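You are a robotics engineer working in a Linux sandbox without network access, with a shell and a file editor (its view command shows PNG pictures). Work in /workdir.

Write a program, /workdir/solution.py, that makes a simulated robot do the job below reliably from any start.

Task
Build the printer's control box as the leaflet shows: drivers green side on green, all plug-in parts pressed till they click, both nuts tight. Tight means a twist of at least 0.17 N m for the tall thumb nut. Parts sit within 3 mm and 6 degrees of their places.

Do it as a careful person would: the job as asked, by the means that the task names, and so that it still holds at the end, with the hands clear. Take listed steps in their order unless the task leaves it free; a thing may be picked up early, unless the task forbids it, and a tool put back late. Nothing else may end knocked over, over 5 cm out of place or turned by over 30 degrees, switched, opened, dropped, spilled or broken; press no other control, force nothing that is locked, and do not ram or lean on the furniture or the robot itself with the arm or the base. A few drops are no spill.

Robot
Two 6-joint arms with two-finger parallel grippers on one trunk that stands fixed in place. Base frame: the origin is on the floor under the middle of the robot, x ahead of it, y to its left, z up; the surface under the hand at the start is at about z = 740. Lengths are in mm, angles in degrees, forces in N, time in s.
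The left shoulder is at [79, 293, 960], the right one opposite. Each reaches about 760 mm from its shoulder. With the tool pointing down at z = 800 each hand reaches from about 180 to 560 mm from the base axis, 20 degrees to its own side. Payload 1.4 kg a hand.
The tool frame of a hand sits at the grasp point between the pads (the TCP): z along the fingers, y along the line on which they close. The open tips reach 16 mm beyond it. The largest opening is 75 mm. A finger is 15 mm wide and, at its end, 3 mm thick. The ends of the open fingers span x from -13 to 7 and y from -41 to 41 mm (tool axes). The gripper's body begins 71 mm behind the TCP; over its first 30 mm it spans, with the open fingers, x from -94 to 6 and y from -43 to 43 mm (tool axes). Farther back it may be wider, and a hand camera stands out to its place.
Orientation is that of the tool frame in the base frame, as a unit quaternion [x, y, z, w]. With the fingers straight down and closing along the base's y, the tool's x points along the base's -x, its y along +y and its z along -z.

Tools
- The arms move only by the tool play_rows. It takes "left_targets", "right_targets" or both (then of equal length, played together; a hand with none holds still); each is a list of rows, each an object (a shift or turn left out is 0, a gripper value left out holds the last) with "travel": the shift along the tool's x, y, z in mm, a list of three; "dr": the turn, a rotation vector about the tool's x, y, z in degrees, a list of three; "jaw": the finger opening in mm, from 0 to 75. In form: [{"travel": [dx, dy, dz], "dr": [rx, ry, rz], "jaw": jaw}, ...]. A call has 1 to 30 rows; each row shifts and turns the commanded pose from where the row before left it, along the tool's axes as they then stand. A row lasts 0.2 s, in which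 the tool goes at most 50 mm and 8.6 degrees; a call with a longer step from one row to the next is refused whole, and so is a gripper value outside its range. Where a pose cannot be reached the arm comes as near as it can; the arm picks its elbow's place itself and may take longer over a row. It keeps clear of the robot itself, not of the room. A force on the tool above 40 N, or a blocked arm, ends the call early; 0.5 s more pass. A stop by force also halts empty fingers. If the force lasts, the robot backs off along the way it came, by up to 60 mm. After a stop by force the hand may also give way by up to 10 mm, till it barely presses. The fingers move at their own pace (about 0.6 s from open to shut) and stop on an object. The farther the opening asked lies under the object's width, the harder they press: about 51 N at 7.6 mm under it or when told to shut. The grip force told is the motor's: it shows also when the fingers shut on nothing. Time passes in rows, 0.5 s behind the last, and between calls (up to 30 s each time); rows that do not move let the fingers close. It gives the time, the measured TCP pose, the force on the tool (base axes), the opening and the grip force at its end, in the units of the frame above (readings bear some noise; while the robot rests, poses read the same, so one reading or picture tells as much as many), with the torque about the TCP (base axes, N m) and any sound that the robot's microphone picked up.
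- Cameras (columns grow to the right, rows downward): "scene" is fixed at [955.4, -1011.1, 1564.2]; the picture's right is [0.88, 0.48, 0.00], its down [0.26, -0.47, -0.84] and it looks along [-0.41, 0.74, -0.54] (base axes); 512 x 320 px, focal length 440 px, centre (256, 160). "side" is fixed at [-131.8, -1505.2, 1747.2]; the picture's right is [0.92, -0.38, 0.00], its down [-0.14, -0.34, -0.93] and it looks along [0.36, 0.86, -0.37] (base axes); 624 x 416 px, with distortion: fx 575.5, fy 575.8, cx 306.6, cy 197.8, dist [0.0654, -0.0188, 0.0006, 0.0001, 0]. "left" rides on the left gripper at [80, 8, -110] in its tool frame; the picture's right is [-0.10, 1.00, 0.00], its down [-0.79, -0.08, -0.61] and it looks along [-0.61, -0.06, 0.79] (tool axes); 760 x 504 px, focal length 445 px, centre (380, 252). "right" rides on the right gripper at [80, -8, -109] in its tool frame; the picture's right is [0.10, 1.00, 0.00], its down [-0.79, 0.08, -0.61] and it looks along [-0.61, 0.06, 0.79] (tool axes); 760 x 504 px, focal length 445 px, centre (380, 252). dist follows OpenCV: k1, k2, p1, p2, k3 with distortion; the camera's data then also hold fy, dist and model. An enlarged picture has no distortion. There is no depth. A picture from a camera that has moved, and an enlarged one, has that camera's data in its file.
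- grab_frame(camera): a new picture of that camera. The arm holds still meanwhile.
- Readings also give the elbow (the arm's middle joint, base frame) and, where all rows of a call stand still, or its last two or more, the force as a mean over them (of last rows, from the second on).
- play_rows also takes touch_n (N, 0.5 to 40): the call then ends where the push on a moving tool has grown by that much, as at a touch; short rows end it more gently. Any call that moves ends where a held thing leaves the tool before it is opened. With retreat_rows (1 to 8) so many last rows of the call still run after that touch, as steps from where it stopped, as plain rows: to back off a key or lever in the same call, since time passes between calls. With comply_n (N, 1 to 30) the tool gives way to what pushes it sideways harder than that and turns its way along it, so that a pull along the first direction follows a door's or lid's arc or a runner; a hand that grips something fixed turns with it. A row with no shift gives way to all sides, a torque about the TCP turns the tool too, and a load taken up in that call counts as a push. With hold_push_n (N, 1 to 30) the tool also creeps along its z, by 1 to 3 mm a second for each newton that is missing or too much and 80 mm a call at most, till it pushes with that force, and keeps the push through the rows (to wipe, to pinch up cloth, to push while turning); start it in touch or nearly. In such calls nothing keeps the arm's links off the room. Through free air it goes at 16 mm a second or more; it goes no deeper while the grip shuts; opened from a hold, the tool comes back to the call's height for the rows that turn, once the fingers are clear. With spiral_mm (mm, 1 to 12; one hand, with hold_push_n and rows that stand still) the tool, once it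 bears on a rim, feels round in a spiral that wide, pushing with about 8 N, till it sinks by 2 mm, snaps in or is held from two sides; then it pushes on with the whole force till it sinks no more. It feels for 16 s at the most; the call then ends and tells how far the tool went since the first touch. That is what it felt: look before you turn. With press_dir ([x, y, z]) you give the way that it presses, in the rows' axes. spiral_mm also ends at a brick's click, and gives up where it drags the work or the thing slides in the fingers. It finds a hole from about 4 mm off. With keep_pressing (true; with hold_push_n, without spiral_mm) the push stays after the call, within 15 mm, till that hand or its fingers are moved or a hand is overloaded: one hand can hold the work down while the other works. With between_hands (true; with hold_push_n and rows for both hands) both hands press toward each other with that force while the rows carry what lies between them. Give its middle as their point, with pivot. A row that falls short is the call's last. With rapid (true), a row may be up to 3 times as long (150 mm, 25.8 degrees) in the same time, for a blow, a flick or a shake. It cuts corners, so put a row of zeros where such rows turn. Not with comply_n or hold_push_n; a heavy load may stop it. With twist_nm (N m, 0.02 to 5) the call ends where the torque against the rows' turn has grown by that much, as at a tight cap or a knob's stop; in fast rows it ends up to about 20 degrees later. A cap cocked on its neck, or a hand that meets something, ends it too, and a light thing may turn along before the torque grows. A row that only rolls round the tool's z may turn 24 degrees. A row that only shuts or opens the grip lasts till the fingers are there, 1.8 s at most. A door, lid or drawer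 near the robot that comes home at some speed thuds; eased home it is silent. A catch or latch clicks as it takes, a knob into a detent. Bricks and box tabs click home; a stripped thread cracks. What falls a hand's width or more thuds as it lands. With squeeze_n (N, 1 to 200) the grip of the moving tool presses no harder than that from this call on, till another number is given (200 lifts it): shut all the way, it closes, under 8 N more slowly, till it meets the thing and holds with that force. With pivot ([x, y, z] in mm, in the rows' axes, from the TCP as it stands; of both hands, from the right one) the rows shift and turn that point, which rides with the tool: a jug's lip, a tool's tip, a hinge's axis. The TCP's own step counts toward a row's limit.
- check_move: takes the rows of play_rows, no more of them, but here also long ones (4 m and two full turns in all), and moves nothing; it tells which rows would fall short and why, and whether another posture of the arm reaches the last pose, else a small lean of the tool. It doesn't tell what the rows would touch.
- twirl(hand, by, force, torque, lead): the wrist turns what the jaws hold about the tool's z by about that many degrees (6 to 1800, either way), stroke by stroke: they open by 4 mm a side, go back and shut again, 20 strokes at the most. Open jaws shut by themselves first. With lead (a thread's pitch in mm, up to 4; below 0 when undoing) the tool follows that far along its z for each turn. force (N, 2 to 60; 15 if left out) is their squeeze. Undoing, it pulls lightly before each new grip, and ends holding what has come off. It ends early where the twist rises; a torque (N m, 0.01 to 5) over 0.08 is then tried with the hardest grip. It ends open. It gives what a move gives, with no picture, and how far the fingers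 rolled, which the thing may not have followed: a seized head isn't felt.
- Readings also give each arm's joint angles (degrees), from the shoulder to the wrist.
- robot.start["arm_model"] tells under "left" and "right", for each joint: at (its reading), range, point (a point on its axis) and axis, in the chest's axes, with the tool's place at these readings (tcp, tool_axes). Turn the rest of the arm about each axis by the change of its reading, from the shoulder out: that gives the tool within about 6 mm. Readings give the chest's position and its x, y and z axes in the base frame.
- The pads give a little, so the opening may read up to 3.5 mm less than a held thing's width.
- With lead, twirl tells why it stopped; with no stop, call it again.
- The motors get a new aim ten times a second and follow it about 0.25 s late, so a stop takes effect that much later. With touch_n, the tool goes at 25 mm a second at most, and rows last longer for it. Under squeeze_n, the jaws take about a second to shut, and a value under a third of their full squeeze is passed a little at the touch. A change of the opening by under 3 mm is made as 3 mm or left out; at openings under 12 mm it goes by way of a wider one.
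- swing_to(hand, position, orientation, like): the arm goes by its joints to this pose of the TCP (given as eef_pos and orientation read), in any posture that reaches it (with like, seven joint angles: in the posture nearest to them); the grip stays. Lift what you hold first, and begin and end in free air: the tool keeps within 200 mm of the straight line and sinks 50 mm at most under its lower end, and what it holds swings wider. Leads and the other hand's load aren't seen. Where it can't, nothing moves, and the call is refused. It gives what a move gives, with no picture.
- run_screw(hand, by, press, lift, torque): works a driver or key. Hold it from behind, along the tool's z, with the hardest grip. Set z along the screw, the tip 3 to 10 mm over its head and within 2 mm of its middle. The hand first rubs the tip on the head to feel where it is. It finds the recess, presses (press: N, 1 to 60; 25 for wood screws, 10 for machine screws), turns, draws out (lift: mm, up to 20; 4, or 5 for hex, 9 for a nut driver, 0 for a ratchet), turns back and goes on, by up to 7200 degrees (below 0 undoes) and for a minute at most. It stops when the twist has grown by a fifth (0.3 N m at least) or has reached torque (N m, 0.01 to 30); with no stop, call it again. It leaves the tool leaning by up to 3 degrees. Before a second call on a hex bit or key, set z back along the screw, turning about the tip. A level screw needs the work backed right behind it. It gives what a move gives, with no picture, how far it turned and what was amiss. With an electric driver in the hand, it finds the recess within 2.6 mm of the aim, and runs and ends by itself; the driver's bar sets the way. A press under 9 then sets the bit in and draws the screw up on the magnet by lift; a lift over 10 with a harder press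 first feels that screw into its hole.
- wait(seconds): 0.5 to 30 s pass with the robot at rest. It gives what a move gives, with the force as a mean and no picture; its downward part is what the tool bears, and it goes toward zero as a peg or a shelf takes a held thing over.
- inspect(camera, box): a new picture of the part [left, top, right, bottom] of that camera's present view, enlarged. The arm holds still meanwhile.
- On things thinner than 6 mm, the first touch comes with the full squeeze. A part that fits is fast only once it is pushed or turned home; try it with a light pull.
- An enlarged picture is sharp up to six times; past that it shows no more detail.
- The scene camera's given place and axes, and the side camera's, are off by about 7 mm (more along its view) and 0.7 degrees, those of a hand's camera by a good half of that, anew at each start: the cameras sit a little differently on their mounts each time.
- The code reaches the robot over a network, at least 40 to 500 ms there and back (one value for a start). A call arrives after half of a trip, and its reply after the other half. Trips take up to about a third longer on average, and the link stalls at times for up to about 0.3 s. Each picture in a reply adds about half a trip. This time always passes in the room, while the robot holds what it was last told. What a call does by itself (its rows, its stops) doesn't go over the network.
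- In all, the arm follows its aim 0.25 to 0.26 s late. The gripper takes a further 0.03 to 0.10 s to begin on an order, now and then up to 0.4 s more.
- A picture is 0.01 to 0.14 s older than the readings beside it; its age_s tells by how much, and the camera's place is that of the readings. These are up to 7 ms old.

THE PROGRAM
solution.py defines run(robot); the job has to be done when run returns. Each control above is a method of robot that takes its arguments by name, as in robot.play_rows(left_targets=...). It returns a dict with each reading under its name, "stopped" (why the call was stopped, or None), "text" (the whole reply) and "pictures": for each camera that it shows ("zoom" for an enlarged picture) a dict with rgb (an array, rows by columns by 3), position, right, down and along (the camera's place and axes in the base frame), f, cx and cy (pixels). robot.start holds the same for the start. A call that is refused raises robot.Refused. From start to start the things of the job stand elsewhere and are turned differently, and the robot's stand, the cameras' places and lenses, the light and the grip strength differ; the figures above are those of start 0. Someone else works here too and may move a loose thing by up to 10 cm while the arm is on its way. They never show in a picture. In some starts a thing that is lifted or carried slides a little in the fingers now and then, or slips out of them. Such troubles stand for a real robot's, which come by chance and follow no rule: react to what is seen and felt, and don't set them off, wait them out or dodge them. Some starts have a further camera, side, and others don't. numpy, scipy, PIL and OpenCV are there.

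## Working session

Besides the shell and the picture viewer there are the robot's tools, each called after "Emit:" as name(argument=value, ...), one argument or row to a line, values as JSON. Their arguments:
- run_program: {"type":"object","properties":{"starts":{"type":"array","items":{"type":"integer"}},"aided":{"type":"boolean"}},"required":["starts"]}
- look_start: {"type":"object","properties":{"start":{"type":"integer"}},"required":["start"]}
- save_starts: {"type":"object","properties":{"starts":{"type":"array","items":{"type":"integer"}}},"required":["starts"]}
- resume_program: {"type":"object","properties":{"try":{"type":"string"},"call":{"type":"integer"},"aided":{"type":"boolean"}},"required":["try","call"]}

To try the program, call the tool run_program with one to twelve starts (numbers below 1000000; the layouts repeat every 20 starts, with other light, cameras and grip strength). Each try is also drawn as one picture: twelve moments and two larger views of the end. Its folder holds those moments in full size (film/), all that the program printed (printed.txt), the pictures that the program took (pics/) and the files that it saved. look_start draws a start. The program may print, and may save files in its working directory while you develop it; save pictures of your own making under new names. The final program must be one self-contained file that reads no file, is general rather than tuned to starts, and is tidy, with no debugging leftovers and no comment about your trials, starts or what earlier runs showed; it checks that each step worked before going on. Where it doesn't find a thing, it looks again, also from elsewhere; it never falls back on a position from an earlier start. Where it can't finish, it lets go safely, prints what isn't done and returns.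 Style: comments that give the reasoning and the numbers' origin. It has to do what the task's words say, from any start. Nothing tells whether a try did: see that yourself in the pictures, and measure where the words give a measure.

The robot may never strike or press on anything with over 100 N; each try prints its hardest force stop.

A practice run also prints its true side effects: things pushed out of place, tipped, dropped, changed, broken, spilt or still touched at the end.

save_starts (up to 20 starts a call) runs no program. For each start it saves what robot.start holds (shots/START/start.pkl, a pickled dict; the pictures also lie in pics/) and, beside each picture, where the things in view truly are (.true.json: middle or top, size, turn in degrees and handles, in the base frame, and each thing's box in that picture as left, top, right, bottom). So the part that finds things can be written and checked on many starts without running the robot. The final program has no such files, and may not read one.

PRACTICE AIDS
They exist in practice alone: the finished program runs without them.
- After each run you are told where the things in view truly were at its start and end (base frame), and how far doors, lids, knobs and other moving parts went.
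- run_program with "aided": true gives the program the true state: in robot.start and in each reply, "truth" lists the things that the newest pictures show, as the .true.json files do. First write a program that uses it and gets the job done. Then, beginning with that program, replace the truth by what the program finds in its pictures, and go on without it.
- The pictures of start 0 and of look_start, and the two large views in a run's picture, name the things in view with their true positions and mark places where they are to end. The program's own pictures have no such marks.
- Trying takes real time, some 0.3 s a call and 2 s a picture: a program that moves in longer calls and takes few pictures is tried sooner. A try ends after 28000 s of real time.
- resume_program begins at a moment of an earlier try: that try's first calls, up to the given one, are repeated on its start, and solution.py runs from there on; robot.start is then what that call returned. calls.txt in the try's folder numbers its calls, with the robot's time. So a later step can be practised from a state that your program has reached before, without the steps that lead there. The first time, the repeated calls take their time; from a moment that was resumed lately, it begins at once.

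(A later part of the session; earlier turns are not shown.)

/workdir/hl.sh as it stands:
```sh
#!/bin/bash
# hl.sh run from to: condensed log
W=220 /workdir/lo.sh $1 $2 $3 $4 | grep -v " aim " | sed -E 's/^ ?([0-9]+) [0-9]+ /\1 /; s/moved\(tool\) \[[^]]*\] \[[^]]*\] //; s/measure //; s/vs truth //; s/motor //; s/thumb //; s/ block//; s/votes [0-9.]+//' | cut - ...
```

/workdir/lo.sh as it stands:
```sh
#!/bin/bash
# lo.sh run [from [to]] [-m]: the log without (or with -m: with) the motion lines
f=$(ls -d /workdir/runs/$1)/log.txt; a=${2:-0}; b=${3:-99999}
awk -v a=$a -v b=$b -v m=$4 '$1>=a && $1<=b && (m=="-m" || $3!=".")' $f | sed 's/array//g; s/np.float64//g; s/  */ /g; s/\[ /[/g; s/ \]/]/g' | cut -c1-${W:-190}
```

```bash
cd /workdir && echo 207; C=150 ./hl.sh 028_start207 0 330 | grep -v "identify . card OK" | head -30;  C=150 ./hl.sh 028_start207 0 130 | grep "identify . card OK" | head -24; C=150 ./hl.sh 028_start207 1060 1215 | head -48; echo 216;  C=150 ./hl.sh 028_start216 765 850 | head -28
```

```text
207
51 identify l card BAD [504.8 -139.4 766.] q0.06 a0.41 n672 low -9 [85.2 3.7 8.7] yaw -157/-15 tilt 26/6
60 identify l card BAD [494.9 -142.5 766.] q0.13 a0.48 n607 low -16 [42.5 -23.2 2.] yaw -100/-15 tilt 28/6
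102 identify l card BAD [495.6 -142.2 766.] q0.13 a0.47 n611 low -15 [43.1 -22.6 2.1] yaw -101/-15 tilt 27/6
123 TROUBLE the card could not be seen well enough to calibrate the arms
144 identify l card BAD [495.1 -142.8 766.] q0.13 a0.48 n610 low -18 [43.9 -23.9 0.5] yaw -99/-15 tilt 28/6
178 identify l card BAD [505.3 -138.9 766.] q0.07 a0.41 n670 low -4 [84.9 5.8 12.7] yaw -158/-15 tilt 25/6
187 identify l card BAD [495.7 -142.9 766.] q0.13 a0.48 n611 low -18 [42.8 -24.2 0.7] yaw -100/-15 tilt 28/6
246 TROUBLE the card could not be seen well enough to calibrate the arms
259 identify l card BAD [500.2 -135.4 766.] q0.07 a0.37 n643 low -4 [82. 16. 10.1] yaw -142/-15 tilt 24/6
268 identify l card BAD [495.2 -142.3 766.] q0.13 a0.48 n611 low -16 [42.5 -22.8 1.4] yaw -101/-15 tilt 28/6
277 identify r card BAD [498.6 -148.9 766.] q0.11 a0.56 n848 low 9 [79.9 -33.1 17.5] yaw 155/-15 tilt 18/6
318 identify r card BAD [497.3 -150.4 766.] q0.11 a0.59 n764 low 24 [79.7 -33.6 20.8] yaw 156/-15 tilt 11/6
4 identify l card OK [459.5 -139.6 766.] q0.60 a0.85 n650 low 13 [11.4 -13.1 9.5] yaw -16/-15 tilt 9/6
7 identify l card OK [469.6 -142.9 766.] q0.59 a0.79 n692 low 16 [2.6 -11.3 12.5] yaw -15/-15 tilt 9/6
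12 identify l card OK [471.3 -136.2 766.] q0.53 a0.81 n674 low 9 [10.9 -10. 6.] yaw -15/-15 tilt 9/6
15 identify l card OK [459. -136.3 766.] q0.65 a0.88 n649 low 14 [15.1 -9.4 11.1] yaw -16/-15 tilt 9/6
25 identify r card OK [462.8 -152.7 766.] q0.58 a0.94 n645 low 6 [-5. 3.1 -3.1] yaw -16/-15 tilt 4/6
28 identify r card OK [445.7 -157.3 766.] q0.48 a0.68 n657 low 0 [-1.2 1.3 -9.1] yaw -16/-15 tilt 4/6
32 identify r card OK [445.3 -139.9 766.] q0.55 a0.93 n686 low 5 [-5.5 1.7 -5.] yaw -16/-15 tilt 4/6
35 identify r card OK [450.7 -135.7 766.] q0.59 a0.77 n662 low 5 [1.2 -15.1 -2.] yaw -16/-15 tilt 6/6
38 identify r card OK [439.3 -138. 766.] q0.58 a0.93 n693 low -4 [-3. -0. -12.9] yaw -16/-15 tilt 4/6
43 identify r card OK [430.5 -140.7 766.] q0.67 a0.93 n593 low 3 [-2.8 -13.7 -5.4] yaw -16/-15 tilt 5/6
48 identify l card OK [469.4 -144.9 766.] q0.60 a0.82 n640 low 21 [2.8 -12. 17.2] yaw -15/-15 tilt 9/6
54 identify l card OK [470.7 -130.8 766.] q0.51 a0.83 n687 low 7 [7.8 -7.6 4.1] yaw -15/-15 tilt 9/6
57 identify l card OK [456.8 -136.2 766.] q0.64 a0.89 n623 low 16 [11.3 -8.2 12.4] yaw -16/-15 tilt 9/6
66 identify r card OK [454. -146. 766.] q0.59 a0.93 n693 low 3 [4.6 -10.3 -4.2] yaw -16/-15 tilt 6/6
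71 identify r card OK [425.6 -156.7 766.] q0.52 a0.74 n664 low 2 [-3.1 -2.8 -6.6] yaw -16/-15 tilt 4/6
75 identify r card OK [456.3 -139. 766.] q0.61 a0.94 n670 low 8 [-4.6 2.5 -1.8] yaw -16/-15 tilt 4/6
78 identify r card OK [445. -128.5 766.] q0.61 a0.80 n655 low 5 [-0.5 -10.3 -2.8] yaw -16/-15 tilt 6/6
81 identify r card OK [440.3 -135. 766.] q0.61 a0.94 n676 low -0 [-1.9 2.8 -9.4] yaw -16/-15 tilt 4/6
86 identify r card OK [430.7 -140.7 766.] q0.67 a0.93 n600 low 3 [-3. -13.6 -4.8] yaw -16/-15 tilt 5/6
91 identify l card OK [469.1 -144.7 766.] q0.59 a0.83 n638 low 21 [2.9 -11.8 17.3] yaw -15/-15 tilt 9/6
96 identify l card OK [470.3 -131.3 766.] q0.50 a0.83 n686 low 8 [7.3 -7.6 4.5] yaw -15/-15 tilt 9/6
99 identify l card OK [456.1 -136.3 766.] q0.64 a0.88 n623 low 16 [10.5 -8.4 12.5] yaw -16/-15 tilt 9/6
108 identify r card OK [454.2 -145.9 766.] q0.61 a0.93 n696 low 3 [4.8 -10.1 -4.1] yaw -16/-15 tilt 6/6
113 identify r card OK [428.5 -156. 766.] q0.36 a0.72 n650 low -2 [-4.3 -7.6 -3.1] yaw -17/-15 tilt 11/6
1061 l card OK q0.41 a0.61 n419 [0.6 -1.3 -0.5] yaw -124/-124 tilt 1/0 
1062 l fuse OK q0.63 a0.98 n43 [0.6 -1.9 -1.5] yaw 56/-124 tilt 1/0 
1062 sits fuse 2.0 0.4 [0.2 -1. -1.7] [-0.4 -0. -0.]
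1062 == checkpoint 1062 done 7
1062 pick hood 0.0 left [428.9 416.7 764.4] w40 pad[-0. -0. 40.] a+0
1066 l hood OK q0.62 a0.89 n644 [1.1 0.6 -3.6] yaw 3/4 tilt 1/0 
1069 l hood OK q0.61 a0.90 n617 [0.6 1.2 -3.9] yaw 3/4 tilt 1/0 
1072 l hood OK q0.60 a0.91 n594 [0. 2.4 -4.3] yaw 3/4 tilt 1/0 
1079 holding w40 pad[0.1 0.8 39.7] a+0 finish 0.0 onward inf
1079 == checkpoint 1079 holding hood
1082 watch right [-202.8 -228.6 300.6]
1083 r card BAD q0.38 a0.31 n380 [1.7 -0.2 0.7] yaw -124/-124 tilt 0/0 
1083 TROUBLE the box is not where it was
1091 identify r card OK [383. 39.1 766.] q0.50 a0.90 n398 low 12 [3.9 -2. 0.5] yaw -124/-124 tilt 0/0
1091 holding w40 pad[0.1 0.8 39.6] a-0 finish 0.0 onward inf
1091 == checkpoint 1091 holding hood
1093 watch right [-200.7 -230.4 301.8]
1094 r card BAD q0.38 a0.27 n369 [3. -1.3 0.2] yaw -124/-124 tilt 0/0 
1094 TROUBLE the box is not where it was
1102 identify r card OK [380.8 26.1 766.] q0.54 a0.84 n423 low 12 [5.4 -2.6 0.1] yaw -124/-124 tilt 0/0
1102 holding w40 pad[0.1 0.8 39.6] a+0 finish 0.0 onward inf
1102 == checkpoint 1102 holding hood
1104 watch right [-202.1 -230.8 303.3]
1105 r card BAD q0.38 a0.28 n403 [2.5 -1.5 1.] yaw -124/-124 tilt 0/0 
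1105 TROUBLE the box is not where it was
1113 identify r card BAD [394.9 55.5 766.] q0.36 a0.85 n388 low -21 [3.5 -2.6 -12.6] yaw -126/-124 tilt 16/0
1116 identify r card OK [381.1 26.5 766.] q0.52 a0.83 n428 low 13 [5.2 -3.1 0.9] yaw -124/-124 tilt 0/0
1116 holding w40 pad[0.1 0.9 39.7] a+0 finish 0.0 onward inf
1116 == checkpoint 1116 holding hood
1118 watch right [-200.5 -230.1 303.9]
1119 r card BAD q0.37 a0.27 n392 [2.4 -1.4 0.8] yaw -124/-124 tilt 0/0 
1119 TROUBLE the box is not where it was
1127 identify r card OK [391.8 16.6 766.] q0.47 a0.83 n407 low 13 [5. -3.5 0.6] yaw -124/-124 tilt 0/0
1127 holding w40 pad[0.1 0.8 39.6] a+0 finish 0.0 onward inf
1127 == checkpoint 1127 holding hood
1129 watch right [-202.6 -229.4 299.7]
1130 r card BAD q0.38 a0.30 n381 [3.7 -2.2 0.8] yaw -124/-124 tilt 0/0 
1130 TROUBLE the box is not where it was
1138 identify r card BAD [362.6 20.9 766.] q0.24 a0.61 n486 low -3 [-4.6 -12. 8.] yaw -125/-124 tilt 19/0
1145 identify r card OK [378.1 47.1 766.] q0.53 a0.86 n394 low 14 [0.9 -1.5 1.8] yaw -124/-124 tilt 0/0
1145 holding w40 pad[0.1 0.8 39.6] a+0 finish 0.0 onward inf
1145 == checkpoint 1145 holding hood
1147 watch right [-206.3 -227. 298.2]
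1148 r card BAD q0.38 a0.31 n388 [2.7 -1.7 1.] yaw -124/-124 tilt 0/0 
1148 TROUBLE the box is not where it was
1156 identify r card OK [382.3 25.2 766.] q0.52 a0.84 n428 low 12 [5.5 -2.6 -0.] yaw -124/-124 tilt 0/0
1156 holding w40 pad[0.1 0.8 39.7] a+0 finish 0.0 onward inf
1156 == checkpoint 1156 holding hood
216
771 holding w40 pad[0. -0.1 39.8] a+0 finish 0.0 onward inf
771 == checkpoint 771 holding hood
774 watch right [-203.9 -223.5 297.]
775 r card BAD q0.33 a0.38 n404 [-1.8 3.5 1.9] yaw 59/58 tilt 1/0 
775 TROUBLE the box is not where it was
783 identify r card OK [411.7 23. 766.] q0.46 a0.75 n461 low 14 [0.4 3.7 3.2] yaw 59/58 tilt 1/0
783 holding w40 pad[0. -0.1 39.8] a+0 finish 0.0 onward inf
783 == checkpoint 783 holding hood
785 watch right [-203.5 -224.4 300.9]
786 r card BAD q0.34 a0.38 n414 [-1.1 3.7 0.6] yaw 59/58 tilt 1/0 
786 TROUBLE the box is not where it was
794 identify r card OK [375.1 -23.1 766.] q0.35 a0.75 n389 low 3 [-2.5 2.8 -2.7] yaw 59/58 tilt 6/0
794 holding w40 pad[0. -0.1 39.9] a+0 finish 0.1 onward inf
794 == checkpoint 794 holding hood
796 watch right [-200.4 -223.5 299.]
797 r card BAD q0.31 a0.38 n447 [-1.7 1. 2.9] yaw 59/58 tilt 0/0 
797 TROUBLE the box is not where it was
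805 identify r card OK [406.9 -13.9 766.] q0.52 a0.83 n393 low 12 [2.1 2.1 0.7] yaw 59/58 tilt 1/0
805 holding w40 pad[0. -0.1 39.8] a+0 finish 0.0 onward inf
805 == checkpoint 805 holding hood
807 watch right [-201.7 -227.8 299.]
808 r card BAD q0.33 a0.37 n439 [-1.6 3.2 1.7] yaw 59/58 tilt 1/0 
808 TROUBLE the box is not where it was
816 identify r card OK [412. 24.1 766.] q0.38 a0.77 n365 low -12 [0.2 4.4 -7.2] yaw 58/58 tilt 14/0
816 holding w40 pad[0. -0.1 39.8] a+0 finish inf onward inf
823 TROUBLE the hood could not be turned in the hands
827 identify l hood OK [476.5 327.4 766.] q0.76 a0.95 n664 low -6 [-2.5 6.1 -4.4] yaw -90/90 tilt 5/4
827 pick hood 3.4 left [486.5 314.1 761.6] w40 pad[0. -0.3 42.5] a-15
```

```bash
cd /workdir && echo 201; W=200 ./lo.sh 028_start201 484 497 -m | cut -c1-150; C=130 ./hl.sh 028_start201 497 570 | grep -E "pick|TROUBLE|hold"; echo 204;  C=130 ./hl.sh 028_start204 510 660 | grep -E "pick|TROUBLE|hold";  W=200 ./lo.sh 028_start204 526 536 -m | cut -c1-150
```

```text
201
 484 846 measure l motor driver OK q0.31 a0.61 n371 moved(tool) [-0.3 1.2 -3.1] [-0.1 0.5 0.3] vs truth [0.8 0.9 -1.2] yaw 69/69 tilt 1/0 v1.40
 484 846 sits motor driver 1.2 0.1 [0.7 0. 1.] [-0.1 -0.1 -0.1]
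 484 846 == checkpoint 484 done 5
 484 846 pick terminal block 20.8 right [572.1 -311.9 739.7] w22 pad[-0. 1.1 0.] a+90
 485 868 . l 25 d [254.8 -18.6 -171.4] at [249.2 439.2 969.] F [-1.3 0.7 -0.1] w 22.1 
 486 873 . r 19 d [-308.9 -70. 181.6] at [564.2 -301.6 799.6] F [0.1 -0.4 0.4] w 23.7 
 487 874 . r 1 d [0 0 0] [29.8] at [564.8 -301.6 798.3] F [-0.2 -0.5 0.4] w 29.6 
 488 875 . r 2 d [1.3 -1.8 0.6] at [565.3 -303.9 796.3] F [0.8 0.2 -0.2] w 29.6 
 489 876 . r 2 d [-0.8 -0.9 -1.6] at [567.4 -303.6 798.1] F [-1.8 0.4 -0.3] w 29.6 
 490 876 measure r terminal block OK q0.61 a0.93 n274 moved(tool) [1.1 1.4 -2.5] [0.6 -0.3 0.1] vs truth [0.2 -2.5 -3.] yaw -15/-15 tilt 89/90 
 491 878 . r 2 d [1.3 3. 18.5] at [566.1 -305.2 782.8] F [0.1 0. 0.2] w 29.6 
 492 879 . r 2 d [-0.4 0.2 3.5] at [566. -305.9 778.] F [0.4 2. 0.4] w 29.6 
 493 879 measure r terminal block OK q0.53 a0.94 n273 moved(tool) [-0.1 0.3 0.2] [-0.1 -0.8 0.] vs truth [-0. -2.3 -3.3] yaw -15/-15 tilt 90/90 
 494 880 . r 2 d [-1. -0.2 13.9] at [567.8 -305.3 764.4] F [-2.5 0.1 0.3] w 29.6 
 495 880 measure r terminal block OK q0.55 a0.95 n272 moved(tool) [-0.1 0.4 -0.1] [-0.5 0. -0.1] vs truth [-0.4 -2.1 -3.2] yaw -15/-15 tilt 90/90 
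 496 882 . r 2 d [0.1 -0.2 5.] at [567.7 -305.6 763.1] F [-3.2 0.5 6.] w 29.8 
 497 883 . r 5 d [0.4 0.3 -45.] at [563. -305.4 800.7] F [0.9 -0.4 0.2] w 29.6 
 497 883 TROUBLE something is in the way beside the terminal block
 497 883 pick terminal block 35.2 right [569.6 -312.1 741.8] w22 pad[-0. 2. 9.5] a-105
497 TROUBLE something is in the way beside the terminal
497 pick terminal 35.2 right [569.6 -312.1 741.8] w22 pad[-0. 2. 9.5] a-105
508 TROUBLE something is in the way beside the terminal
508 pick terminal 37.6 right [567.8 -315.6 741.6] w22 pad[-0. 1.2 0.] a+90
522 TROUBLE something is in the way beside the terminal
522 pick terminal 52.2 right [569.6 -310.6 741.3] w22 pad[-0. 2.1 9.5] a-105
533 TROUBLE something is in the way beside the terminal
533 pick terminal 54.7 right [568.2 -314.2 741.8] w22 pad[-0. 1.2 0.] a+90
544 TROUBLE something is in the way beside the terminal
544 pick terminal 68.8 right [569.8 -312.3 741.8] w22 pad[-0. 2.2 -0.] a+105
562 holding w22 pad[-0.3 6.5 -0.1] a+106 finish inf onward 17.5
204
512 pick terminal 35.1 right [579.3 -181.1 736.4] w22 pad[0. 2.3 -0.] a+75
525 TROUBLE something is in the way beside the terminal
525 pick terminal 46.3 right [571.9 -184.3 741.2] w22 pad[0. 1.9 0.] a+75
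536 TROUBLE something is in the way beside the terminal
536 pick terminal 63.9 right [572.1 -185. 740.4] w22 pad[0. 2. 0.] a+75
547 TROUBLE something is in the way beside the terminal
547 pick terminal 72.8 right [572.2 -185.8 740.7] w22 pad[0. 1.1 9.5] a-90
558 TROUBLE something is in the way beside the terminal
558 pick terminal 74.9 right [572.5 -180. 740.8] w22 pad[0. 0.7 0.] a+105
570 TROUBLE something is in the way beside the terminal
570 pick terminal 89.8 right [570.9 -179.6 742.2] w22 pad[0. 1. 9.5] a-90
583 TROUBLE something is in the way beside the terminal
583 pick terminal 91.8 right [572.8 -181. 742.1] w22 pad[0. 2.1 0.1] a+75
594 TROUBLE something is in the way beside the terminal
594 pick terminal 102.4 right [572. -185.8 740.3] w22 pad[0.1 2.9 9.5] a+120
597 TROUBLE the right hand does not get to the terminal
597 pick terminal 109.5 right [572. -185.8 740.3] w22 pad[0. 1.9 -0.] a+75
606 TROUBLE something is in the way beside the terminal
606 pick terminal 115.9 right [571.8 -186. 740.2] w22 pad[0. 0.9 9.5] a-90
619 TROUBLE something is in the way beside the terminal
619 pick terminal 120.9 right [572.2 -180. 741.3] w22 pad[0. 0.7 0.] a+105
632 TROUBLE something is in the way beside the terminal
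632 pick terminal 129.3 right [570.7 -179.5 742.] w22 pad[0. 2.8 0.] a-120
653 holding w22 pad[0.8 5.2 -0.5] a-119 finish inf onward 19.0
 526 983 . r 8 d [-0.9 1.8 -0.] at [563.6 -168.9 802.2] F [0.2 -0.5 0.3] w 29.4 
 527 984 . r 2 d [-0.3 -0.7 3.6] at [564.5 -170. 799.3] F [-2.4 -0.3 0.4] w 29.4 
 528 984 measure r terminal block OK q0.49 a0.93 n274 moved(tool) [-0.6 -0.1 0.4] [0.1 -1. 0.2] vs truth [1.8 -5. -4.] yaw 177/177 tilt 91/90 
 529 987 . r 3 d [0.7 -1. 21.7] at [566.4 -174.2 779.8] F [-0.4 0.3 0.4] w 29.4 
 530 988 . r 2 d [-0.9 -0.9 1.7] at [564.8 -176. 776.5] F [0.5 1. 0.2] w 29.4 
 531 988 measure r terminal block OK q0.42 a0.92 n274 moved(tool) [-0.4 0.3 -0.4] [-0.1 1.4 -0.2] vs truth [2.1 -5.3 -3.5] yaw 177/177 tilt 89/90 
 532 990 . r 2 d [-0.7 1.4 13.] at [568.1 -182.4 765.7] F [-0.5 -0.1 1.3] w 29.4 
 533 991 . r 2 d [2.2 -0.7 0.6] at [567.6 -181.3 764.7] F [-1.4 -0.7 0.] w 29.4 
 534 991 measure r terminal block OK q0.36 a0.90 n292 moved(tool) [0.5 -0.1 1.] [-0.4 -0.5 -0.2] vs truth [2.1 -5. -4.6] yaw 177/177 tilt 90/90 
 535 992 . r 2 d [1.6 -0.2 5.9] at [566.6 -180.2 763.7] F [0.9 0.1 9.9] w 29.4 
 536 994 . r 5 d [-1.1 -0.4 -44.9] at [560.5 -168.6 796.4] F [0.6 0.4 0.2] w 29.4 
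 536 994 TROUBLE something is in the way beside the terminal block
 536 994 pick terminal block 63.9 right [572.1 -185. 740.4] w22 pad[0. 2. 0.] a+75
```

```bash
cd /workdir && echo 217; W=230 ./lo.sh 028_start217 566 640 -m | grep -vE " \. [lr] [0-9]+ d \[[^]]*\] at|aim |jaw" | sed -E "s/, 'press_dir[^}]*//; s/moved\(tool\) \[[^]]*\] \[[^]]*\] //" | cut -c1-170 | head -50
```

```text
217
 569 1178 measure r fuse OK q0.55 a0.97 n59 vs truth [-0.6 -1.5 -0.8] yaw -95/-95 tilt 1/0 
 570 1178 measure r card OK q0.50 a0.63 n406 vs truth [-1.8 -1.7 0.4] yaw -95/-95 tilt 1/0 
 575 1190 . r 8 d [0 0 0] {'hold_push_n': 4} at [366.9 68.2 789.1] F [-0.3 -1.4 4.2] w 17.9 
 576 1190 measure r fuse OK q0.72 a0.98 n35 vs truth [-0.1 -2.4 -2.2] yaw -95/-95 tilt 1/0 
 577 1190 measure r card OK q0.47 a0.60 n400 vs truth [-1.1 -2.2 -0.3] yaw -95/-95 tilt 1/0 
 577 1190 peck 0 fuse 0.9 4.7 off [0.2 -0.8 4.6] [-0.6 0.2 -0.] votes 0.00
 577 1190 == checkpoint 577 inserted fuse
 578 1195 . r 5 d [0 0 0] {'hold_push_n': 12} at [365.7 69. 788.5] F [1.8 0.3 12.6] w 17.9 
 579 1197 . r 5 d [0 0 0] {'hold_push_n': 19} at [365.3 68.9 787.1] F [0.3 -0.8 17.5] w 17.9 
 580 1199 . r 5 d [0 0 0] {'hold_push_n': 24} at [364.6 68.3 785.8] F [3.6 -1.2 23.7] w 17.9 
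 581 1201 . r 5 d [0 0 0] {'hold_push_n': 27} at [363.5 67.5 784.3] F [2.2 -1.7 25.1] w 17.9 
 582 1202 . r 5 d [0 0 0] {'hold_push_n': 30} at [363. 67.5 782.8] F [3.2 -1.9 29.7] w 17.9 
 583 1204 . r 5 d [0 0 0] {'hold_push_n': 30} at [362.7 67.4 782.3] F [3.5 -1.4 30.5] w 17.9 
 584 1206 . r 5 d [0 0 0] {'hold_push_n': 2} at [365.3 69.4 788.9] F [-1.4 -1.4 3.6] w 17.9 
 584 1206 TROUBLE the fuse does not click
 587 1210 holding w19 pad[0.3 0.1 9.5] a+4 finish 3.0 onward 35.5
 587 1210 == checkpoint 587 holding fuse
 589 1212 measure r fuse OK q0.70 a0.97 n58 vs truth [0.5 -2.2 -1.1] yaw -95/-96 tilt 0/2 
 590 1212 measure r card OK q0.46 a0.64 n625 vs truth [-1.3 -2.2 0.5] yaw -95/-95 tilt 1/0 
 592 1218 measure r fuse OK q0.74 a0.98 n58 vs truth [-0.4 -2.2 -1.3] yaw -95/-96 tilt 1/1 
 593 1218 measure r card OK q0.45 a0.63 n485 vs truth [-1.6 -1.7 0.5] yaw -95/-95 tilt 1/0 
 595 1223 measure r fuse OK q0.59 a0.97 n59 vs truth [-1. -1.3 -0.4] yaw -95/-96 tilt 1/1 
 596 1223 measure r card OK q0.47 a0.64 n455 vs truth [-2. -1.4 1.1] yaw -95/-95 tilt 1/0 
 601 1231 measure r fuse OK q0.63 a0.97 n59 vs truth [-1.1 -2.6 -1.] yaw -95/-96 tilt 1/1 
 602 1231 measure r card OK q0.49 a0.63 n468 vs truth [-1.8 -2. 0.6] yaw -95/-95 tilt 1/0 
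 607 1239 measure r fuse OK q0.66 a0.98 n59 vs truth [-2. -0.9 -0.9] yaw -95/-96 tilt 1/1 
 608 1239 measure r card OK q0.46 a0.60 n424 vs truth [-2.6 -1.1 1.1] yaw -95/-95 tilt 1/0 
 612 1247 measure r fuse OK q0.61 a0.97 n59 vs truth [-1.8 -0.4 -0.2] yaw -95/-96 tilt 1/1 
 613 1247 measure r card OK q0.47 a0.62 n425 vs truth [-2.8 -0.6 1.8] yaw -95/-95 tilt 1/0 
 614 1253 . r 8 d [0 0 0] {'hold_push_n': 4} at [366. 69.5 788.3] F [1.1 -0.9 2.9] w 17.9 
 615 1253 measure r fuse OK q0.69 a0.96 n36 vs truth [-1.8 -1. -2.] yaw -95/-96 tilt 1/1 
 616 1253 measure r card OK q0.47 a0.60 n413 vs truth [-3.5 -0.5 -0.] yaw -95/-95 tilt 1/0 
 616 1253 peck 0 fuse 0.8 3.5 off [0.2 0.8 3.5] [-0.1 -0. -0.1] votes 0.00
 616 1253 == checkpoint 616 inserted fuse
 617 1258 . r 5 d [0 0 0] {'hold_push_n': 12} at [365.8 69.6 782.8] F [3.1 -0.2 9.9] w 17.9 heard: snap
 618 1260 . r 5 d [0 0 0] {'hold_push_n': 2} at [365.5 70.2 783.8] F [2.4 0.2 4.3] w 17.9 
 619 1262 . r 5 d [0 0 0] {'comply_n': 1} at [365.5 70.1 783.9] F [-0.3 -1.1 1.9] w 17.9 
 620 1263 . r 1 d [0 0 0] [27.0] at [365.6 69.8 783.6] F [1.1 -0.1 0.1] w 26.9 
 622 1265 measure r card OK q0.43 a0.63 n354 vs truth [-1.4 -2.1 1.2] yaw -96/-96 tilt 1/0 
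 623 1265 measure r fuse OK q0.57 a0.93 n70 vs truth [-1.1 -2.1 1.4] yaw -96/-96 tilt 1/0 
 623 1265 sits fuse 0.7 0.2 [0.2 -0. 0.7] [-0.2 0.1 0.]
 623 1265 == checkpoint 623 done 7
 623 1265 pick hood 0.0 left [450.7 417.3 764.] w40 pad[0. -0. 40.] a+0
 626 1278 . l 1 d [0 0 0] [48.0] at [448.4 421.7 842.5] F [-0.3 0. 0.5] w 48.2 
 628 1279 measure l hood OK q0.68 a0.89 n620 vs truth [0.4 -1. -2.8] yaw -139/41 tilt 1/0 
 631 1283 measure l hood OK q0.64 a0.86 n595 vs truth [0.5 -0.4 -3.] yaw -139/41 tilt 1/0 
 634 1287 measure l hood OK q0.60 a0.83 n580 vs truth [0.3 1. -2.8] yaw -139/41 tilt 1/0 
 638 1293 . l 1 d [0 0 0] [0] {'squeeze_n': 200} at [452.6 423.1 798.4] F [0.4 0. 1.2] w 39.5 
```

```bash
cd /workdir && for s in 200 201 202 204 207 210 213 214 216 217 218 219; do echo "== $s"; grep -E "peck . fuse|hold_push_n': (12|19|24|27|28|30)|sits fuse|checkpoint .* (holding fuse|done 7)" runs/028_start$s/log.txt | awk '/holding fuse/{f=1} f{print} /done 7/{f=0}' | sed -E "s/ +/ /g; s/.*hold_push_n': ([0-9]+).* F \[ ?[-0-9.]+ [-0-9.]+ ([-0-9.]+) ?\] w [0-9.]+(.{0,12}).*/p\1(\2)\3/; s/.*peck ([0-9]) fuse ([0-9.]+) ([-0-9.]+) off (\[[^]]*\]) (\[[^]]*\]).*/PECK \4\5/; s/.*holding fuse/H/; s/.*sits fuse ([0-9.]+ [0-9.]+).*/sits \1/; s/.*done 7//" | tr '\n' ' ' | cut -c1-900; echo; done
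```

```text
== 200
H PECK [-1. 0.3 4.7][-0.6 0.1 0.2] p12(11.1)  p19(18.5) heard: snap sits 0.8 1.1  

== 201
H PECK [0.3 1.1 3.2][-0.8 0.2 0.3] p12(11.)  p19(18.5) heard: snap sits 1.1 1.0  

== 202
H PECK [ 0. -1.2 3.3][ 0.5 -0.2 0.1] p12(11.4)  p19(18.5) heard: snap sits 1.9 1.6  

== 204
H PECK [0.2 0.8 0.5][ 0.1 -0.2 -0.1] p12(12.6)  p19(17.8)  p24(24.5)  p27(26.9)  p30(28.2)  p30(30.5)  H PECK [-0.5 0. -0.8][-0.4 0.1 0. ] p12(13.1)  p19(20.)  p24(23.3)  p27(26.8)  p30(30.3)  p30(28.9)  H PECK [ 0.2 -0.5 -0.5][-1.5 0.3 -0.1] p12(13.2)  p19(19.1)  p24(24.6)  p27(27.9)  p30(28.2)  p30(28.6)  H PECK [-0.6 -0.9 3.2][ 0.3 0.1 -0.1] p12(10.1)  p19(18.7) heard: snap sits 1.0 0.3  

== 207
H PECK [ 0.7 -1.7 4.3][-0.5 -0.3 -0.1] p12(12.6)  p19(14.5) heard: snap sits 2.0 0.4  

== 210
H PECK [ 0.7 -0.4 4.5][ 1.2 -0.3 0.2] p12(10.6)  p19(20.2) heard: snap sits 3.9 1.9 p28(28.)   

== 213
H PECK [-0.8 0.1 4.9][ 1.2 0.2 -0.2] p12(9.9) stops so fa p19(16.9) heard: snap sits 5.2 4.6 p28(18.6) stops so fa  

== 214
H PECK [0.7 0.7 4.5][-0.1 -0.1 0.1] p12(9.6)  p19(21.2)  p24(22.8)  p27(27.2)  p30(30.1)  p30(29.7)  H PECK [-0.2 -0.7 4.5][-0.7 0. -0.1] p12(9.8)  p19(19.6) heard: snap sits 2.2 1.1  

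== 216
H PECK [-0.1 0.5 3.9][1.9 0.2 0.2] p12(8.9)  p19(19.3) heard: snap sits 2.2 1.7  

== 217
H PECK [ 0.2 -0.8 4.6][-0.6 0.2 -0. ] p12(12.6)  p19(17.5)  p24(23.7)  p27(25.1)  p30(29.7)  p30(30.5)  H PECK [0.2 0.8 3.5][-0.1 -0. -0.1] p12(9.9) heard: snap sits 0.7 0.2  

== 218
H PECK [-0. -1. 4.9][-0.6 0.2 0.1] p12(13.1)  p19(20.4)  p24(24.4)  p27(26.)  p30(28.4)  p30(29.7)  H PECK [-0.1 -0.4 3.5][0.8 0. 0.1] p12(9.8)  p19(18.9) heard: snap sits 2.2 0.8  

== 219
H PECK [-0.8 0.9 3.8][-0.4 0.2 -0.2] p12(9.9) stops so fa p19(17.9) heard: snap sits 2.6 1.3  
```

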